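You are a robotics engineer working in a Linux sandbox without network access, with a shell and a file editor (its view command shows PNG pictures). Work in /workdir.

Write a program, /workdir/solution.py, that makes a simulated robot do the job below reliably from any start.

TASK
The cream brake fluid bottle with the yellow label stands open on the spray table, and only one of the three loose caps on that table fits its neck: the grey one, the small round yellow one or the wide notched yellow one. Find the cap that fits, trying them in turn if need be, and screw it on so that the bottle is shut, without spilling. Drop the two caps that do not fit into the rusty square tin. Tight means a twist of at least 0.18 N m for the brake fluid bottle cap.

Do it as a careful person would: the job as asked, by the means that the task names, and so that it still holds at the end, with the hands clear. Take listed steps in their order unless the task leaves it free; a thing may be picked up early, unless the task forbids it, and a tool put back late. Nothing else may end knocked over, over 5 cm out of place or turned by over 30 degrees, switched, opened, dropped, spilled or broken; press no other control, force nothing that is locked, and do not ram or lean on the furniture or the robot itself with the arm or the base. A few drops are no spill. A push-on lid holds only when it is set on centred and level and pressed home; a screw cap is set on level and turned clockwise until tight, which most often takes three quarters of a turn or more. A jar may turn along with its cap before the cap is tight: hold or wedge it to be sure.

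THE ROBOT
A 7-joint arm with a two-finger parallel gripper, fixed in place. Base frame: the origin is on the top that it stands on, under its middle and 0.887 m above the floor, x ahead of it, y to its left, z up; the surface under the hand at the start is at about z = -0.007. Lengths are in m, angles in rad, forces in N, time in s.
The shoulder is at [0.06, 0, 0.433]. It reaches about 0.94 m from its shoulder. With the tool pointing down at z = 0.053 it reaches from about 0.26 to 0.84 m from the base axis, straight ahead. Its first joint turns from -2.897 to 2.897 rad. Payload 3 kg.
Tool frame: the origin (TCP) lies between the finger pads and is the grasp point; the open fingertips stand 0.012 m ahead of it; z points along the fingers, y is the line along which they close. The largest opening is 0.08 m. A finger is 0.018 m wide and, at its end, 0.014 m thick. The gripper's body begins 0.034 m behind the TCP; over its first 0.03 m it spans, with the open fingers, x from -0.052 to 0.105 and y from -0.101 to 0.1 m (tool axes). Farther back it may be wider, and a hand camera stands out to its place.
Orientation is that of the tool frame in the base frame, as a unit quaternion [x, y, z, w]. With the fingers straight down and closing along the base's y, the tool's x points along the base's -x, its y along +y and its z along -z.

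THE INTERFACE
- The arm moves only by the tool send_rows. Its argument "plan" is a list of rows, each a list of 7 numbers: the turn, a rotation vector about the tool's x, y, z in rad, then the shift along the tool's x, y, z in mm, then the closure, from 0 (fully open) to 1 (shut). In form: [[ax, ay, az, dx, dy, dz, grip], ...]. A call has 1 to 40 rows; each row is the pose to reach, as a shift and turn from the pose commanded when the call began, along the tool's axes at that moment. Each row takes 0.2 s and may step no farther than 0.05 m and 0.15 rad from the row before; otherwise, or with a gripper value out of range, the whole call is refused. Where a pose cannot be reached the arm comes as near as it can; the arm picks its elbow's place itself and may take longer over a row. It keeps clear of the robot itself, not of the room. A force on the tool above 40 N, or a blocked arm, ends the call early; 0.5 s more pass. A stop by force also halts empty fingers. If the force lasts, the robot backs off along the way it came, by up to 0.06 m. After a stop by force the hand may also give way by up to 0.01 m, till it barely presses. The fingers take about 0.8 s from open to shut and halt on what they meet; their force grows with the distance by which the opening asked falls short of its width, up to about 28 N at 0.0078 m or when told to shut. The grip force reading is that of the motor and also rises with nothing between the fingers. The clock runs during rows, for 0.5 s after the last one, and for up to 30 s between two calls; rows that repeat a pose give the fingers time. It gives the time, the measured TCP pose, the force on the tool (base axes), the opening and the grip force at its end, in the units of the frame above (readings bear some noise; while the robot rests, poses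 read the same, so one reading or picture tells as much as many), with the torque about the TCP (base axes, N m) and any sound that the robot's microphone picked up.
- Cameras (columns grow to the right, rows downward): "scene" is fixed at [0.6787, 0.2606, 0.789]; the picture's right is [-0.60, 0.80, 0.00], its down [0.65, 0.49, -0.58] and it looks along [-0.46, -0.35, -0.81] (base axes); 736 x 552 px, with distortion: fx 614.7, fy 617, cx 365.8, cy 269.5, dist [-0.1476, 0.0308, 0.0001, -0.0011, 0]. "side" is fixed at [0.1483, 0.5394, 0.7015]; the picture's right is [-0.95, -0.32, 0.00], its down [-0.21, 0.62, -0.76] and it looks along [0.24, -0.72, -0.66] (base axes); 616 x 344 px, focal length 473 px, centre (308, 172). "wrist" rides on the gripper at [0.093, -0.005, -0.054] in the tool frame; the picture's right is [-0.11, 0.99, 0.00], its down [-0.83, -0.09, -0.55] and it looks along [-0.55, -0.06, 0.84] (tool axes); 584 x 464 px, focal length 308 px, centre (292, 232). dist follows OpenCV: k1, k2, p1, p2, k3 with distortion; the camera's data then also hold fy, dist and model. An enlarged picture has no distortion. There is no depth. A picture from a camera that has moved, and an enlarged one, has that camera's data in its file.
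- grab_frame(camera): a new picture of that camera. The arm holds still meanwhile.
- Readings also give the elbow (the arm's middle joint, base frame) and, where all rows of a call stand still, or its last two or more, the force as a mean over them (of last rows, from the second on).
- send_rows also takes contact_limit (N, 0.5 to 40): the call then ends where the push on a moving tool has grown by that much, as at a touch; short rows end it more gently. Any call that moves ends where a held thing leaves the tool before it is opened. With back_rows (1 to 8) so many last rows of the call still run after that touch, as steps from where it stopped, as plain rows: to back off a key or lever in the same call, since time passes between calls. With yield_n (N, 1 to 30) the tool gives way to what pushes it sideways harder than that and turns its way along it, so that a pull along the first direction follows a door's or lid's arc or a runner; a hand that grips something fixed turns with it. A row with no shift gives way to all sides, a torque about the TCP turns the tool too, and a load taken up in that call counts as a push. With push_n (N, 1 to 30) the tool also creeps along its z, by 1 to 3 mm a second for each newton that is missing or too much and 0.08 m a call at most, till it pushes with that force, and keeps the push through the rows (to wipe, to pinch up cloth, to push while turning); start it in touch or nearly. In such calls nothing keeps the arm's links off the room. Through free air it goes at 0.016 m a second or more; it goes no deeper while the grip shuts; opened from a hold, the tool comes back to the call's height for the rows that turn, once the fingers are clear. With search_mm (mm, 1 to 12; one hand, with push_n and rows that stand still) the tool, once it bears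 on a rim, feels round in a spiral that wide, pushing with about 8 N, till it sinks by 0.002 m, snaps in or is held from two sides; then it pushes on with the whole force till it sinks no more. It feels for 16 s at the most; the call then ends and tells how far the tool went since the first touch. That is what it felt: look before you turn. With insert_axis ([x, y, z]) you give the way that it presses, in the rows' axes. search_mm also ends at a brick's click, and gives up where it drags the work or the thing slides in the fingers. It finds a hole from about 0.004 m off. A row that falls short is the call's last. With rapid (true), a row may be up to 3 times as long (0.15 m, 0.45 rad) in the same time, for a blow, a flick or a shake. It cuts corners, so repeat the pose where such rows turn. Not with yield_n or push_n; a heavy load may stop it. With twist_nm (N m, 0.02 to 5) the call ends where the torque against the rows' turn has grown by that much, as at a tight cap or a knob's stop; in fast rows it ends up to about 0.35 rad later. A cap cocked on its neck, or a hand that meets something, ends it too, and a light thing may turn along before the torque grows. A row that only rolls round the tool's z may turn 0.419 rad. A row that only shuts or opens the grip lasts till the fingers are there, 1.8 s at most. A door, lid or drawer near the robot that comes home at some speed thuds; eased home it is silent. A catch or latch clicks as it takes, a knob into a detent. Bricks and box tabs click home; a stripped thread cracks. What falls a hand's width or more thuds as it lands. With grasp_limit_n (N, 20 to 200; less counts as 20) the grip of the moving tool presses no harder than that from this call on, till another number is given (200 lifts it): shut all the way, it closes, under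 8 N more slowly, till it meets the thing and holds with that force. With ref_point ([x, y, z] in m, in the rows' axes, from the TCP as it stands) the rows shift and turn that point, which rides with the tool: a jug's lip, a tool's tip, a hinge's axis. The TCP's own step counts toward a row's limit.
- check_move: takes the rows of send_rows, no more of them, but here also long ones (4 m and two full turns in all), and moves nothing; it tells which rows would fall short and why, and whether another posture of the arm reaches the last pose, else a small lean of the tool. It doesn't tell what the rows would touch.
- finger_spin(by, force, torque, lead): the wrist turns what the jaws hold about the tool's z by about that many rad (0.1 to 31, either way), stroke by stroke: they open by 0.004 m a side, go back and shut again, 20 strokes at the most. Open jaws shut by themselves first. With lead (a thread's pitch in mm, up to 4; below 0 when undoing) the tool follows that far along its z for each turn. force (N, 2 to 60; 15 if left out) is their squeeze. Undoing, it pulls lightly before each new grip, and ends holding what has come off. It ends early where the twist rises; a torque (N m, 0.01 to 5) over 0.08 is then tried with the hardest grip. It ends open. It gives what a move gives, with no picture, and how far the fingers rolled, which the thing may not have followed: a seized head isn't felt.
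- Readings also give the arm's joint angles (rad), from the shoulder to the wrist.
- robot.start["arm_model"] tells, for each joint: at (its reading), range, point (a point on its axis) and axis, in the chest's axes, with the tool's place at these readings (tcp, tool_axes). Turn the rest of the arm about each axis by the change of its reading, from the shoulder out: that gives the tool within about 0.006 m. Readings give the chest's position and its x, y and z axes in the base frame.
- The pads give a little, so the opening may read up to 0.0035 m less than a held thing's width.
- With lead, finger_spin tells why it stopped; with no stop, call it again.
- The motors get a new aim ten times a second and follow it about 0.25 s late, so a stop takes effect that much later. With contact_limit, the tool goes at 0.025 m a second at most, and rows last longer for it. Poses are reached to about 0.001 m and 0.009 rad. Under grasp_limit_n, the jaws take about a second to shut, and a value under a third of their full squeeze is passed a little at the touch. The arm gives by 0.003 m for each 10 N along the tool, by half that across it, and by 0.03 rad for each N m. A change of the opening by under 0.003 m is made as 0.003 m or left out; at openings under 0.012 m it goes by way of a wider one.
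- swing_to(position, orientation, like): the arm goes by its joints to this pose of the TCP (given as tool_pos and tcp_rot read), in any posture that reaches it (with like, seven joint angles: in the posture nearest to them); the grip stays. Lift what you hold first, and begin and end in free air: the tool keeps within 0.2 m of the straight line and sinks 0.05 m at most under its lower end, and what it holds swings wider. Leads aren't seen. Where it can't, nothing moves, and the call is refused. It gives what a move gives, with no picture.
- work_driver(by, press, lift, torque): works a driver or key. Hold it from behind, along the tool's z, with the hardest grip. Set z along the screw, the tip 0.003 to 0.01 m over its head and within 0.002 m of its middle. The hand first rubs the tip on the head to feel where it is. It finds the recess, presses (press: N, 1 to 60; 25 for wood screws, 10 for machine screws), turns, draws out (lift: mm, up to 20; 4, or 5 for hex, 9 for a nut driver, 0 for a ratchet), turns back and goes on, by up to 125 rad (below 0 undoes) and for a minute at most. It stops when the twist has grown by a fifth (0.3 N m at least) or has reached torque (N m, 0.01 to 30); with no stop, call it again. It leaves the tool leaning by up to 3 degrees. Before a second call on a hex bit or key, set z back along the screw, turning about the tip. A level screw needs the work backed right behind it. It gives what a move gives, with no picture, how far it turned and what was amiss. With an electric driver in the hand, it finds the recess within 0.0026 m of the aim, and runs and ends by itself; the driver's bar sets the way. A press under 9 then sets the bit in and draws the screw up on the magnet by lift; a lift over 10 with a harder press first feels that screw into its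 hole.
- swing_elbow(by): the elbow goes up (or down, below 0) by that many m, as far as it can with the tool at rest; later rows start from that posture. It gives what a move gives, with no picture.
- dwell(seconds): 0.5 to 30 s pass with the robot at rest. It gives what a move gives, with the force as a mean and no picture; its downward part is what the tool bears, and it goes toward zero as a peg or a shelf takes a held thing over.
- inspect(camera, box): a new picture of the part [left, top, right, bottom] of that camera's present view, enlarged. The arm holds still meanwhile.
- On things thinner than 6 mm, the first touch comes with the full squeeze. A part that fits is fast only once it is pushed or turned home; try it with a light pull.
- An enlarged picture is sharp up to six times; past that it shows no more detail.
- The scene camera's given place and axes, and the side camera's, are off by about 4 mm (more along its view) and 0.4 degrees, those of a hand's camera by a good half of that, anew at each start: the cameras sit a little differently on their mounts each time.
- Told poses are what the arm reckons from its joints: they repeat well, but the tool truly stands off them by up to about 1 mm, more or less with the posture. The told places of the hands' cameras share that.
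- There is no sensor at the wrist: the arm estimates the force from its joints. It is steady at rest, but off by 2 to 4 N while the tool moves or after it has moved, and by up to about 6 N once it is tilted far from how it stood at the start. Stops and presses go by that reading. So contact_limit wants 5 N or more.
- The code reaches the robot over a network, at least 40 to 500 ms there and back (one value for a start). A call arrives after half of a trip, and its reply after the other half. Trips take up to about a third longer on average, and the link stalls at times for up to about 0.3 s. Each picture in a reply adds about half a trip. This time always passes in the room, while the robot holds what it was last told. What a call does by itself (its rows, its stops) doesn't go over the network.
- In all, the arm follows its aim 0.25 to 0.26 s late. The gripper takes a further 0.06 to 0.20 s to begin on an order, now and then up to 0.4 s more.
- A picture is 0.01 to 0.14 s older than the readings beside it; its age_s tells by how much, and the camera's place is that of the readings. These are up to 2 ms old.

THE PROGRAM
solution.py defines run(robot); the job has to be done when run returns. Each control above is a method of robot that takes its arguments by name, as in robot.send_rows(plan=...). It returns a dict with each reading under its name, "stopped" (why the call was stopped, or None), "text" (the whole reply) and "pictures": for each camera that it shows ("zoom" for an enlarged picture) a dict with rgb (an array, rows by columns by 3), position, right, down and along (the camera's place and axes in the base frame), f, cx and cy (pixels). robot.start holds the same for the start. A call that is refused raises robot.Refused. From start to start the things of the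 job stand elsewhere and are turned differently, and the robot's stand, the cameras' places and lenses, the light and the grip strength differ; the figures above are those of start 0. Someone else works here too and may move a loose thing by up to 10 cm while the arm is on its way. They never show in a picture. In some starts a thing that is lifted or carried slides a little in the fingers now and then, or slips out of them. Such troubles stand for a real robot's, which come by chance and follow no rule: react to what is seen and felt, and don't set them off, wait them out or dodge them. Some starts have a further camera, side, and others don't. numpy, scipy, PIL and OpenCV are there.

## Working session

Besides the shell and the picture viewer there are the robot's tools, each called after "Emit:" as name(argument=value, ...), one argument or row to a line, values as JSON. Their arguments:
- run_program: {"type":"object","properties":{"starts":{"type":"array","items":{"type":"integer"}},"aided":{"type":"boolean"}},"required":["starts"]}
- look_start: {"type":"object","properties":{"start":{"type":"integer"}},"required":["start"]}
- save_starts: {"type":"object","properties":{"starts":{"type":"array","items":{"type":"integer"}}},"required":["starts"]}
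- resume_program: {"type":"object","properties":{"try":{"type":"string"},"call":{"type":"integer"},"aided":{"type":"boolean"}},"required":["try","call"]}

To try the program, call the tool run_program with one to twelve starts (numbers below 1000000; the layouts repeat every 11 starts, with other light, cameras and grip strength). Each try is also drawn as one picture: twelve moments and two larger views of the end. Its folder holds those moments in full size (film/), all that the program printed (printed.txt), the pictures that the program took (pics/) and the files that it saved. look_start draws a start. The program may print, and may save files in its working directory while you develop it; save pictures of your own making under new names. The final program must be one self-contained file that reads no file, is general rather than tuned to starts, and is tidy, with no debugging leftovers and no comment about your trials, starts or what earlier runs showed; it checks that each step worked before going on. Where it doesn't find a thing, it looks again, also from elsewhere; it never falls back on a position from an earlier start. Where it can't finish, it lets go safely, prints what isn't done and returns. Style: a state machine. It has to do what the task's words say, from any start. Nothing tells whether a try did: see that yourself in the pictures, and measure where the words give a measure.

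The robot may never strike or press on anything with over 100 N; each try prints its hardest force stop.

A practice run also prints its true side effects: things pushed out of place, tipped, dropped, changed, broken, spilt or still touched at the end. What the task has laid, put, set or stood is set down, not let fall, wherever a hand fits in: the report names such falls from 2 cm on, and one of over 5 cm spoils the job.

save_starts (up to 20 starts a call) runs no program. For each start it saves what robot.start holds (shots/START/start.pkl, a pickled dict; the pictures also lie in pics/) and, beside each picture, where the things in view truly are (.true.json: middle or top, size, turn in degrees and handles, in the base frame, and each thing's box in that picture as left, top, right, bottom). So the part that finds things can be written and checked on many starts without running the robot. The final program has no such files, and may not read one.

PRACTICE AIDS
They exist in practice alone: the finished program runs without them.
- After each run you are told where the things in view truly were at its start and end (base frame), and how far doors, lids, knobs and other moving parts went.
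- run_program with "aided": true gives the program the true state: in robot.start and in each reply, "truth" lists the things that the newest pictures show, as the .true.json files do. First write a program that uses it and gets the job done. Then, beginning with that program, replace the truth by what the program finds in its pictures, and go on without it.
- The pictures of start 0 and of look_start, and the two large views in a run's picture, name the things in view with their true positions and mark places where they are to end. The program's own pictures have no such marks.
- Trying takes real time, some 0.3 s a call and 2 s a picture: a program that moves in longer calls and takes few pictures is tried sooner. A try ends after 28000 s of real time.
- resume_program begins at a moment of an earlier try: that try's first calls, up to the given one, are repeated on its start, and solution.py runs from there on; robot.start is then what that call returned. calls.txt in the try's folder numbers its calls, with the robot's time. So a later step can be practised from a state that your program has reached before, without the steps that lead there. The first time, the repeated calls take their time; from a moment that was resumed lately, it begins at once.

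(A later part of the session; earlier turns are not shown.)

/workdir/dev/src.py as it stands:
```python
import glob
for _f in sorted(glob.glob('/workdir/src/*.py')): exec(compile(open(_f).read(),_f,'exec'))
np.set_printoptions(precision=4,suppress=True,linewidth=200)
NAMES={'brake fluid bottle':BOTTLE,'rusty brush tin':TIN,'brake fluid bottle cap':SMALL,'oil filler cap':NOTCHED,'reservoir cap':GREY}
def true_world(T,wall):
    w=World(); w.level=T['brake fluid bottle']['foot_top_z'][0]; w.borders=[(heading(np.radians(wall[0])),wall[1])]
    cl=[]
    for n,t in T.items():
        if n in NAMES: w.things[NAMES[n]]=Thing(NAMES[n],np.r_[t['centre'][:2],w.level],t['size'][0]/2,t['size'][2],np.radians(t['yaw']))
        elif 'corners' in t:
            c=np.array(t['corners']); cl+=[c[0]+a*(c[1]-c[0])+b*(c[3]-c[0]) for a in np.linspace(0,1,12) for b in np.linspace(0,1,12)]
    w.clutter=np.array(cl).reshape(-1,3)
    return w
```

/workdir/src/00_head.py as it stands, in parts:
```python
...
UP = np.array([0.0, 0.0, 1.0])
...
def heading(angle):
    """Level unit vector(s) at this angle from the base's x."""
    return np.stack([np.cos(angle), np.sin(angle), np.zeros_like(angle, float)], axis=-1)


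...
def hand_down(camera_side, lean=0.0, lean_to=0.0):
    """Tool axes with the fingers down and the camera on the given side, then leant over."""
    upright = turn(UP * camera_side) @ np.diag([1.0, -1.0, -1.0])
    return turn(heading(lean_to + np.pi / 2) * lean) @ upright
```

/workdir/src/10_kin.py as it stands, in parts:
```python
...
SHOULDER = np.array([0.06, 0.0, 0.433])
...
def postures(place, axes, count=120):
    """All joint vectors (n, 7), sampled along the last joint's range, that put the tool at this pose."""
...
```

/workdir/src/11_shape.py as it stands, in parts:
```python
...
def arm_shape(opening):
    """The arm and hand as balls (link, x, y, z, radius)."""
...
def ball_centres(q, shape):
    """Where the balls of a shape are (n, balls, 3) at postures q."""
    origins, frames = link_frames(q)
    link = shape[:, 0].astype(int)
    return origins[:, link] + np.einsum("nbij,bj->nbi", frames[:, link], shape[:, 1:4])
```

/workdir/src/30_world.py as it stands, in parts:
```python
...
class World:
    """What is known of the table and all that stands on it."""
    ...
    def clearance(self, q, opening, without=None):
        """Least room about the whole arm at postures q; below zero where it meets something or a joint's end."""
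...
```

View /workdir/dev/o.png

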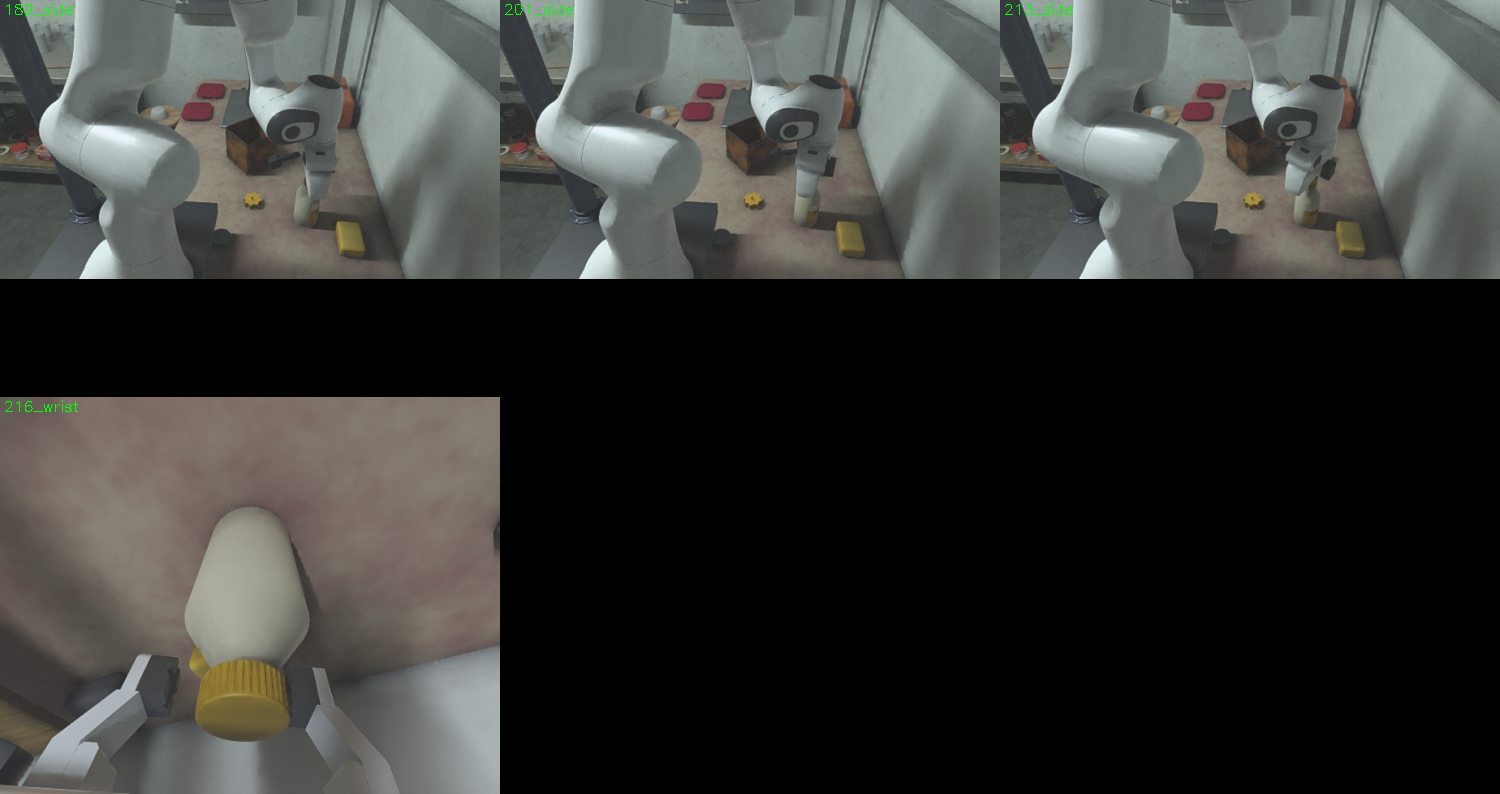

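```bash
cd /workdir/dev && cat > t7.py <<'E'
from src import *
from common import *
sh=arm_shape(0.08)
for lean in (10,20,30):
  for z in (0.36,0.42,0.46):
    for r in (0.32,0.34,0.36,0.38,0.40):
        q=postures(SHOULDER*(1,1,0)+r*heading(0.0)+z*UP,hand_down(0.0,np.radians(lean),np.pi),2000)
        q=q[np.argmin(np.abs(q[:,[0,2,4]]).sum(axis=1))]
        if abs(q[4])>0.05: continue
        c=ball_centres(q,sh)[0]; k=np.argmax(c[:,0]+sh[:,4])
        print(lean,z,r,q.round(2),'front %.3f at z %.2f back %.3f'%(c[k,0]+sh[k,4]-0.06,c[k,2],(c[:,0]-sh[:,4]).min()-0.06), [round(World().clearance(q+[b,0,0,0,0,0,0],0.08)[0],3) for b in (-1.1,-0.9,-0.66,-0.4,-0.2)])
E
python3 t7.py; cat ../runs/021_start12/log.txt
```

```text
10 0.36 0.32 [ 0.   -0.75 -0.    2.99 -0.    0.73 -3.14] front 0.416 at z 0.44 back -0.213 [np.float64(0.03), np.float64(0.03), np.float64(0.044), np.float64(0.029), np.float64(0.031)]
10 0.36 0.34 [ 0.   -0.66 -0.    2.93 -0.    0.7  -3.14] front 0.436 at z 0.44 back -0.190 [np.float64(0.053), np.float64(0.056), np.float64(0.06), np.float64(0.055), np.float64(0.053)]
10 0.36 0.36 [ 0.   -0.58 -0.    2.88 -0.    0.67 -3.14] front 0.456 at z 0.44 back -0.175 [np.float64(0.071), np.float64(0.071), np.float64(0.071), np.float64(0.071), np.float64(0.071)]
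10 0.36 0.38 [ 0.   -0.5  -0.    2.82 -0.    0.65 -3.14] front 0.476 at z 0.44 back -0.161 [np.float64(0.077), np.float64(0.077), np.float64(0.077), np.float64(0.077), np.float64(0.077)]
10 0.36 0.4 [ 0.   -0.43 -0.    2.77 -0.    0.63 -3.14] front 0.496 at z 0.44 back -0.147 [np.float64(0.084), np.float64(0.084), np.float64(0.084), np.float64(0.084), np.float64(0.084)]
10 0.42 0.32 [ 0.   -0.85 -0.    2.88 -0.    0.94 -3.14] front 0.416 at z 0.50 back -0.241 [np.float64(0.008), np.float64(0.002), np.float64(0.023), np.float64(0.002), np.float64(0.01)]
10 0.42 0.34 [ 0.   -0.77 -0.    2.83 -0.    0.9  -3.14] front 0.436 at z 0.50 back -0.217 [np.float64(0.027), np.float64(0.026), np.float64(0.041), np.float64(0.025), np.float64(0.028)]
10 0.42 0.36 [ 0.   -0.69 -0.    2.78 -0.    0.87 -3.14] front 0.456 at z 0.50 back -0.194 [np.float64(0.047), np.float64(0.049), np.float64(0.056), np.float64(0.049), np.float64(0.047)]
10 0.42 0.38 [ 0.   -0.61 -0.    2.73 -0.    0.84 -3.14] front 0.476 at z 0.50 back -0.180 [np.float64(0.068), np.float64(0.073), np.float64(0.07), np.float64(0.071), np.float64(0.068)]
10 0.42 0.4 [ 0.   -0.54 -0.    2.68 -0.    0.82 -3.14] front 0.496 at z 0.50 back -0.167 [np.float64(0.088), np.float64(0.088), np.float64(0.083), np.float64(0.089), np.float64(0.088)]
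10 0.46 0.32 [ 0.   -0.89 -0.    2.79 -0.    1.06 -3.14] front 0.416 at z 0.54 back -0.249 [np.float64(0.002), np.float64(-0.006), np.float64(0.016), np.float64(-0.007), np.float64(0.004)]
10 0.46 0.34 [ 0.   -0.8  -0.    2.75 -0.    1.02 -3.14] front 0.436 at z 0.54 back -0.227 [np.float64(0.018), np.float64(0.016), np.float64(0.033), np.float64(0.015), np.float64(0.02)]
10 0.46 0.36 [ 0.   -0.73 -0.    2.7  -0.    0.99 -3.14] front 0.456 at z 0.54 back -0.205 [np.float64(0.037), np.float64(0.038), np.float64(0.049), np.float64(0.037), np.float64(0.037)]
10 0.46 0.38 [ 0.   -0.65 -0.    2.65 -0.    0.96 -3.14] front 0.476 at z 0.54 back -0.188 [np.float64(0.056), np.float64(0.06), np.float64(0.062), np.float64(0.059), np.float64(0.056)]
10 0.46 0.4 [ 0.   -0.58 -0.    2.6  -0.    0.94 -3.14] front 0.496 at z 0.54 back -0.175 [np.float64(0.076), np.float64(0.081), np.float64(0.075), np.float64(0.079), np.float64(0.076)]
20 0.36 0.36 [ 0.   -0.65 -0.    3.   -0.    0.45 -3.14] front 0.440 at z 0.46 back -0.188 [np.float64(0.056), np.float64(0.057), np.float64(0.057), np.float64(0.057), np.float64(0.057)]
20 0.36 0.38 [ 0.   -0.56 -0.    2.94 -0.    0.42 -3.14] front 0.460 at z 0.46 back -0.172 [np.float64(0.064), np.float64(0.064), np.float64(0.064), np.float64(0.064), np.float64(0.064)]
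20 0.36 0.4 [ 0.   -0.48 -0.    2.88 -0.    0.4  -3.14] front 0.480 at z 0.46 back -0.158 [np.float64(0.07), np.float64(0.07), np.float64(0.07), np.float64(0.07), np.float64(0.07)]
20 0.42 0.32 [ 0.   -0.97 -0.    3.   -0.    0.77 -3.14] front 0.400 at z 0.52 back -0.272 [np.float64(-0.012), np.float64(-0.028), np.float64(-0.002), np.float64(-0.028), np.float64(-0.009)]
20 0.42 0.34 [ 0.   -0.87 -0.    2.95 -0.    0.71 -3.14] front 0.420 at z 0.52 back -0.246 [np.float64(0.004), np.float64(-0.003), np.float64(0.018), np.float64(-0.003), np.float64(0.006)]
20 0.42 0.36 [ 0.   -0.78 -0.    2.9  -0.    0.67 -3.14] front 0.440 at z 0.52 back -0.221 [np.float64(0.023), np.float64(0.022), np.float64(0.038), np.float64(0.021), np.float64(0.025)]
20 0.42 0.38 [ 0.   -0.69 -0.    2.85 -0.    0.63 -3.14] front 0.460 at z 0.52 back -0.196 [np.float64(0.044), np.float64(0.047), np.float64(0.055), np.float64(0.046), np.float64(0.045)]
20 0.42 0.4 [ 0.   -0.61 -0.    2.8  -0.    0.61 -3.14] front 0.480 at z 0.52 back -0.181 [np.float64(0.066), np.float64(0.071), np.float64(0.069), np.float64(0.07), np.float64(0.066)]
20 0.46 0.32 [ 0.   -1.01 -0.    2.91 -0.    0.89 -3.14] front 0.400 at z 0.56 back -0.280 [np.float64(-0.017), np.float64(-0.037), np.float64(-0.009), np.float64(-0.037), np.float64(-0.013)]
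20 0.46 0.34 [ 0.   -0.92 -0.    2.87 -0.    0.84 -3.14] front 0.420 at z 0.56 back -0.258 [np.float64(-0.004), np.float64(-0.015), np.float64(0.009), np.float64(-0.015), np.float64(-0.001)]
20 0.46 0.36 [ 0.   -0.83 -0.    2.82 -0.    0.8  -3.14] front 0.440 at z 0.56 back -0.234 [np.float64(0.013), np.float64(0.008), np.float64(0.028), np.float64(0.008), np.float64(0.014)]
20 0.46 0.38 [ 0.   -0.75 -0.    2.78 -0.    0.76 -3.14] front 0.460 at z 0.56 back -0.211 [np.float64(0.031), np.float64(0.032), np.float64(0.045), np.float64(0.031), np.float64(0.032)]
20 0.46 0.4 [ 0.   -0.67 -0.    2.73 -0.    0.73 -3.14] front 0.480 at z 0.56 back -0.191 [np.float64(0.051), np.float64(0.054), np.float64(0.059), np.float64(0.054), np.float64(0.052)]
30 0.36 0.4 [ 0.   -0.5  -0.    2.99 -0.    0.13 -3.14] front 0.462 at z 0.47 back -0.160 [np.float64(0.058), np.float64(0.058), np.float64(0.058), np.float64(0.058), np.float64(0.058)]
30 0.42 0.36 [ 0.   -0.85 -0.    3.02 -0.    0.45 -3.14] front 0.422 at z 0.53 back -0.241 [np.float64(0.008), np.float64(0.002), np.float64(0.023), np.float64(0.002), np.float64(0.01)]
30 0.42 0.38 [ 0.   -0.75 -0.    2.97 -0.    0.4  -3.14] front 0.442 at z 0.53 back -0.213 [np.float64(0.029), np.float64(0.029), np.float64(0.044), np.float64(0.029), np.float64(0.03)]
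30 0.42 0.4 [ 0.   -0.67 -0.    2.92 -0.    0.37 -3.14] front 0.462 at z 0.53 back -0.190 [np.float64(0.052), np.float64(0.055), np.float64(0.06), np.float64(0.055), np.float64(0.052)]
30 0.46 0.34 [ 0.   -1.02 -0.    2.99 -0.    0.65 -3.14] front 0.402 at z 0.57 back -0.282 [np.float64(-0.017), np.float64(-0.039), np.float64(-0.01), np.float64(-0.038), np.float64(-0.013)]
30 0.46 0.36 [ 0.   -0.92 -0.    2.94 -0.    0.59 -3.14] front 0.422 at z 0.57 back -0.258 [np.float64(-0.004), np.float64(-0.015), np.float64(0.009), np.float64(-0.015), np.float64(-0.001)]
30 0.46 0.38 [ 0.   -0.82 -0.    2.9  -0.    0.54 -3.14] front 0.442 at z 0.57 back -0.233 [np.float64(0.014), np.float64(0.01), np.float64(0.029), np.float64(0.009), np.float64(0.015)]
30 0.46 0.4 [ 0.   -0.74 -0.    2.85 -0.    0.51 -3.14] front 0.462 at z 0.57 back -0.208 [np.float64(0.034), np.float64(0.034), np.float64(0.047), np.float64(0.034), np.float64(0.035)]
borders [(array([ 0.9997, -0.0262,  0.    ]), np.float64(0.5150000000000002)), (array([0.0262, 0.9997, 0.    ]), np.float64(0.5950000000000003))]
dict_keys(['bottle', 'grey cap', 'tin', 'notched yellow cap', 'small yellow cap'])
FAILED Setback('there is no room for the hand over the bottle')
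```

```bash
cd /workdir && ls . src dev runs && wc -l src/*.py dev/*.py && cat src/00_head.py src/10_kin.py src/11_shape.py src/15_things.py
```

```text
.:
dev
pics
runs
shots
solution.py
src
start0

dev:
aided1.py
common.py
ex1.py
ex2.py
ex3.py
ex4.py
ex5.py
ex6.py
ex7.py
ex8.py
exlib.py
lay.json
ll
mont.py
o.png
o1.py
o2.py
o3.py
o4.py
o5.py
ov.py
ov_scene0.png
ov_scene1.png
ov_side0.png
ov_side1.png
ov_wrist0.png
ov_wrist1.png
spy.py
src.py
t1.py
t2.py
t3.py
t4.py
t5.py
t6.py
t7.py
x1.py
x2.py

runs:
002_start8
003_start8
004_start7
005_start7
006_start7
007_start7
008_start7
009_start7
010_start3
013_start7
014_start7
015_start7
016_start7
017_start0
017_start7
018_start0
019_start0
020_start0
021_start11
021_start12
021_start13
021_start14
021_start15
021_start16
021_start17
021_start18
021_start19
021_start20
021_start21
022_start0
023_start0
024_start19
025_start19
026_start19
027_start0
028_start19
029_start15

src:
00_head.py
10_kin.py
11_shape.py
15_things.py
20_view.py
21_room.py
30_world.py
40_arm.py
   45 src/00_head.py
   83 src/10_kin.py
   67 src/11_shape.py
   34 src/15_things.py
   91 src/20_view.py
   32 src/21_room.py
  190 src/30_world.py
   83 src/40_arm.py
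  148 dev/aided1.py
   24 dev/common.py
   21 dev/ex1.py
   26 dev/ex2.py
   13 dev/ex3.py
   18 dev/ex4.py
   26 dev/ex5.py
   20 dev/ex6.py
   15 dev/ex7.py
   15 dev/ex8.py
   45 dev/exlib.py
    8 dev/mont.py
   14 dev/o1.py
   12 dev/o2.py
   15 dev/o3.py
   13 dev/o4.py
   16 dev/o5.py
   14 dev/ov.py
   26 dev/spy.py
   13 dev/src.py
   15 dev/t1.py
   15 dev/t2.py
   14 dev/t3.py
   13 dev/t4.py
   25 dev/t5.py
   11 dev/t6.py
   11 dev/t7.py
   29 dev/x1.py
   12 dev/x2.py
 1272 total
"""Cap the brake fluid bottle and drop the two other caps into the tin."""
import itertools
from dataclasses import dataclass

import cv2
import numpy as np
from scipy import ndimage
from scipy.optimize import least_squares
from scipy.spatial import cKDTree
from scipy.spatial.transform import Rotation

UP = np.array([0.0, 0.0, 1.0])
CUBE = np.array(list(itertools.product((-1.0, 1.0), repeat=3)))


def unit(v):
    return v / np.maximum(np.linalg.norm(v, axis=-1, keepdims=True), 1e-12)


def dot(a, b):
    return np.sum(a * b, axis=-1)


def heading(angle):
    """Level unit vector(s) at this angle from the base's x."""
    return np.stack([np.cos(angle), np.sin(angle), np.zeros_like(angle, float)], axis=-1)


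def ring(count):
    return heading(np.arange(count) * 2 * np.pi / count)


def turn(rotvec):
    return Rotation.from_rotvec(rotvec).as_matrix()


def rotvec(matrix):
    return Rotation.from_matrix(matrix).as_rotvec()


def hand_down(camera_side, lean=0.0, lean_to=0.0):
    """Tool axes with the fingers down and the camera on the given side, then leant over."""
    upright = turn(UP * camera_side) @ np.diag([1.0, -1.0, -1.0])
    return turn(heading(lean_to + np.pi / 2) * lean) @ upright


# ---------------------------------------------------------------- the arm's kinematics and shape

SHOULDER = np.array([0.06, 0.0, 0.433])
UPPER_ARM, ELBOW_OFFSET, FOREARM, WRIST_OFFSET, HAND_LENGTH = 0.316, 0.0825, 0.384, 0.088, 0.207
JOINT_LOW = np.array([-2.862, -1.728, -2.862, 0.105, -2.862, -0.576, -3.648])
JOINT_HIGH = np.array([2.862, 1.728, 2.862, 3.025, 2.862, 3.124, 2.077])
PLATE_CENTRE, PLATE_HALF = np.array([-0.021, 0.046, 0.085]), np.array([0.171, 0.174, 0.015])
POST = np.array([-0.163, 0.173, 0.1])


def link_frames(q):
    """Origins (n, 7, 3) and axes (n, 7, 3, 3) of the links; z is the joint's axis, the last is the tool."""
    q = np.atleast_2d(q)
    steps = [  # from one link to the next: offset, axes at a joint angle of zero
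        (SHOULDER, np.eye(3)),
        ((0, 0, 0), [[1, 0, 0], [0, 0, 1], [0, -1, 0]]),
        ((0, -UPPER_ARM, 0), [[1, 0, 0], [0, 0, -1], [0, 1, 0]]),
        ((ELBOW_OFFSET, 0, 0), [[1, 0, 0], [0, 0, 1], [0, -1, 0]]),
        ((-ELBOW_OFFSET, -FOREARM, 0), [[1, 0, 0], [0, 0, -1], [0, 1, 0]]),
        ((0, 0, 0), [[1, 0, 0], [0, 0, 1], [0, -1, 0]]),
        ((-WRIST_OFFSET, -HAND_LENGTH, 0), [[1, 0, 0], [0, 0, -1], [0, 1, 0]]),
    ]
    origin, axes = np.zeros((len(q), 3)), np.broadcast_to(np.eye(3), (len(q), 3, 3))
    origins, frames = [], []
    for (offset, zero), angle in zip(steps, q.T):
        origin = origin + axes @ np.asarray(offset, float)
        x, y, z = np.moveaxis(axes @ np.asarray(zero, float), -1, 0)
        cos, sin = np.cos(angle)[:, None], np.sin(angle)[:, None]
        axes = np.stack([x * cos + y * sin, y * cos - x * sin, z], axis=-1)
        origins.append(origin)
        frames.append(axes)
    return np.stack(origins, axis=1), np.stack(frames, axis=1)


def postures(place, axes, count=120):
    """All joint vectors (n, 7), sampled along the last joint's range, that put the tool at this pose."""
    def angle(a, b, axis):
        return np.arctan2(dot(np.cross(a, b), axis), dot(a, b))

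    q7 = np.tile(np.linspace(JOINT_LOW[6], JOINT_HIGH[6], count), 4)
    side = np.repeat([1.0, -1.0, 1.0, -1.0], count)
    flip = np.repeat([1.0, 1.0, -1.0, -1.0], count)
    x6 = np.outer(np.cos(q7), axes[:, 0]) - np.outer(np.sin(q7), axes[:, 1])
    z6 = np.cross(axes[:, 2], x6)
    reach = place - HAND_LENGTH * axes[:, 2] + WRIST_OFFSET * x6 - SHOULDER
    span = np.linalg.norm(reach, axis=1)
    upper, lower = np.hypot(UPPER_ARM, ELBOW_OFFSET), np.hypot(FOREARM, ELBOW_OFFSET)
    with np.errstate(invalid="ignore", divide="ignore"):
        bend = np.arccos((span ** 2 + lower ** 2 - upper ** 2) / (2 * span * lower))
        bend += np.arctan2(ELBOW_OFFSET, FOREARM)
        ahead, across = reach @ axes[:, 2], -dot(reach, x6)
        q6 = np.arctan2(across, ahead) + side * np.arccos(span * np.cos(bend) / np.hypot(ahead, across))
    z5 = np.outer(np.cos(q6), axes[:, 2]) - np.sin(q6)[:, None] * x6
    z4 = unit(np.cross(reach, z5))
    x4 = np.cross(z4, z5)
    elbow = reach - FOREARM * z5 + ELBOW_OFFSET * x4
    z3 = (UPPER_ARM * elbow - ELBOW_OFFSET * np.cross(z4, elbow)) / upper ** 2
    q1 = np.arctan2(flip * z3[:, 1], flip * z3[:, 0])
    q2 = flip * np.arccos(np.clip(z3[:, 2], -1, 1))
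    q = np.stack([q1, q2, angle(heading(q1 + np.pi / 2), z4, z3), angle(z3, z5, z4), angle(z4, z6, z5),
                  (q6 + np.pi) % (2 * np.pi) - np.pi, q7], axis=1)
    return q[np.all((q >= JOINT_LOW) & (q <= JOINT_HIGH), axis=1)]


def follow(q, place, axes, steps):
    """Postures (steps, n, 7) of least joint travel as the tool goes straight from postures q to a pose."""
    q = np.atleast_2d(q)
    path = []
    for left in range(steps, 0, -1):
        origins, frames = link_frames(q)
        aim = origins[:, 6] + (place - origins[:, 6]) / left
        aim_axes = turn(rotvec(axes @ frames[:, 6].swapaxes(1, 2)) / left) @ frames[:, 6]
        for _ in range(2):
            spin = frames[..., 2]
            jacobian = np.concatenate([np.cross(spin, origins[:, 6:] - origins), spin], axis=2)
            error = np.hstack([aim - origins[:, 6], rotvec(aim_axes @ frames[:, 6].swapaxes(1, 2))])
            gram = jacobian.swapaxes(1, 2) @ jacobian + 1e-5 * np.eye(6)
            q = q + (jacobian @ np.linalg.solve(gram, error[..., None]))[..., 0]
            origins, frames = link_frames(q)
        path.append(q)


def balls(link, radius, xs, ys, zs):
    return [(link, x, y, z, radius) for x, y, z in itertools.product(xs, ys, zs)]


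def rod(link, radius, start, end, count):
    return [(link, *centre, radius) for centre in np.linspace(start, end, count)]


def arm_shape(opening):
    """The arm and hand as balls (link, x, y, z, radius)."""
    camera = np.array([0.0925, 0.0, -0.065])
    housing = camera + 0.0075 * CUBE @ turn([0, 0.6, 0])
    pads = np.array([-1.0, 1.0]) * (opening / 2 + 0.007)
    knuckles = np.array([-1.0, 1.0]) * (opening / 2 + 0.018)
    return np.array(
        rod(0, 0.058, (0, 0, -0.19), (0, -0.02, -0.08), 4) + rod(0, 0.056, (0, -0.04, -0.04), (0, -0.075, 0), 3)
        + rod(1, 0.056, (0, 0, 0.075), (0, -0.04, 0.04), 3) + rod(1, 0.057, (0, -0.08, 0.02), (0, -0.19, 0), 4)
        + rod(2, 0.057, (0, 0, -0.1), (0.0825, 0.055, 0), 5)
        + rod(3, 0.057, (0, 0, -0.055), (-0.0825, -0.1, 0), 5)
        + rod(4, 0.055, (0, 0, -0.25), (0, 0.01, -0.21), 2) + rod(4, 0.04, (0, 0.05, -0.17), (0, 0.075, -0.13), 2)
        + balls(4, 0.026, (-0.014, 0.014), (0.09,), (-0.11, -0.08, -0.05)) + balls(4, 0.05, (0,), (0.04, 0.08), (0,))
        + rod(5, 0.048, (0, 0, 0), (-0.088, 0.01, 0), 4) + balls(5, 0.047, (-0.088,), (-0.025, 0.04), (0,))
        + balls(6, 0.047, (0,), (0,), (-0.16, -0.135))
        + balls(6, 0.018, (-0.027, 0.027), (-0.015, 0.015), (-0.12,))
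        + balls(6, 0.02, (-0.018, 0.018), (-0.05, -0.072), (-0.125,))
        + balls(6, 0.012, (0,), (0.06, 0.08, 0.095), (-0.108,))
        + balls(6, 0.025, (0,), np.linspace(-0.078, 0.078, 7), (-0.083,))
        + balls(6, 0.012, (-0.008, 0.008), np.linspace(-0.092, 0.092, 13), (-0.045,))
        + balls(6, 0.012, (-0.01, 0.01), (-0.092, 0.092), (-0.063,))
        + balls(6, 0.02, (-0.036,), (0,), (-0.063,))
        + balls(6, 0.002, (-0.051,), (-0.015, 0, 0.015), (-0.045, -0.079))
        + rod(6, 0.008, (0.035, 0, -0.09), camera, 6) + [(6, *corner, 0.006) for corner in housing]
        + balls(6, 0.011, (0,), knuckles, (-0.026,)) + balls(6, 0.01, (0,), (pads + knuckles) / 2, (-0.012,))
        + balls(6, 0.003, (-0.007, 0.007), np.r_[pads - 0.004, pads + 0.004], (-0.003, 0.009)))


def box_gap(points, centre, half, yaw=0.0):
    """Signed distance from points to an upright box."""
    over = np.abs((points - centre) @ turn(UP * yaw)) - half
    return np.linalg.norm(np.maximum(over, 0), axis=-1) + np.minimum(over.max(axis=-1), 0)


def column_gap(points, centre, radius, top):
    """Signed distance from points to an upright cylinder that reaches up to top."""
    out = np.hypot(points[..., 0] - centre[0], points[..., 1] - centre[1]) - radius
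    above = points[..., 2] - top
    return np.hypot(np.maximum(out, 0), np.maximum(above, 0)) + np.minimum(np.maximum(out, above), 0)


def stand_gap(points):
    """Distance to the robot's own plate, pedestal, base and camera post."""
    flare = np.interp(points[..., 2], (0.15, 0.25), (0.092, 0.075))
    return np.minimum.reduce([
        box_gap(points, PLATE_CENTRE, PLATE_HALF),
        column_gap(points, SHOULDER, flare, 0.25),
        box_gap(points, (0.0, 0.0, 0.12), (0.09, 0.09, 0.04)),
        column_gap(points, (0.0, 0.0), 0.11, 0.07),
        column_gap(points, POST, 0.03, 1.3)])


def ball_centres(q, shape):
    """Where the balls of a shape are (n, balls, 3) at postures q."""
    origins, frames = link_frames(q)
    link = shape[:, 0].astype(int)
    return origins[:, link] + np.einsum("nbij,bj->nbi", frames[:, link], shape[:, 1:4])


# ---------------------------------------------------------------- the things of the job

BOTTLE, TIN = "bottle", "tin"
SMALL, NOTCHED, GREY = CAPS = ("small yellow cap", "notched yellow cap", "grey cap")
ROUGH_SIZE = {BOTTLE: (0.032, 0.145), TIN: (0.062, 0.125),      # half width and height, a first guess for the fits
              SMALL: (0.017, 0.014), NOTCHED: (0.026, 0.020), GREY: (0.026, 0.014)}


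@dataclass
class Thing:
    kind: str
    foot: np.ndarray
    radius: float
    height: float
    yaw: float = 0.0

    @property
    def top(self):
        return self.foot + self.height * UP

    def gap(self, points):
        if self.kind == TIN:
            return box_gap(points, self.foot, (self.radius, self.radius, self.height), self.yaw)
        if self.kind == BOTTLE:
            return np.minimum(column_gap(points, self.foot, self.radius, self.foot[2] + 0.78 * self.height),
                              column_gap(points, self.foot, 0.7 * self.radius, self.top[2]))
        return column_gap(points, self.foot, self.radius, self.top[2])

    def hull(self, spare=0.003):
        rim = np.sqrt(2) * heading(self.yaw + np.pi * np.arange(0.25, 2, 0.5)) if self.kind == TIN else ring(16)
        tiers = ((0, 1), (0.68, 1), (1, 0.47)) if self.kind == BOTTLE else ((0, 1), (1, 1))
        return np.vstack([self.foot + up * self.height * UP + (wide * self.radius + spare) * rim for up, wide in tiers])
```

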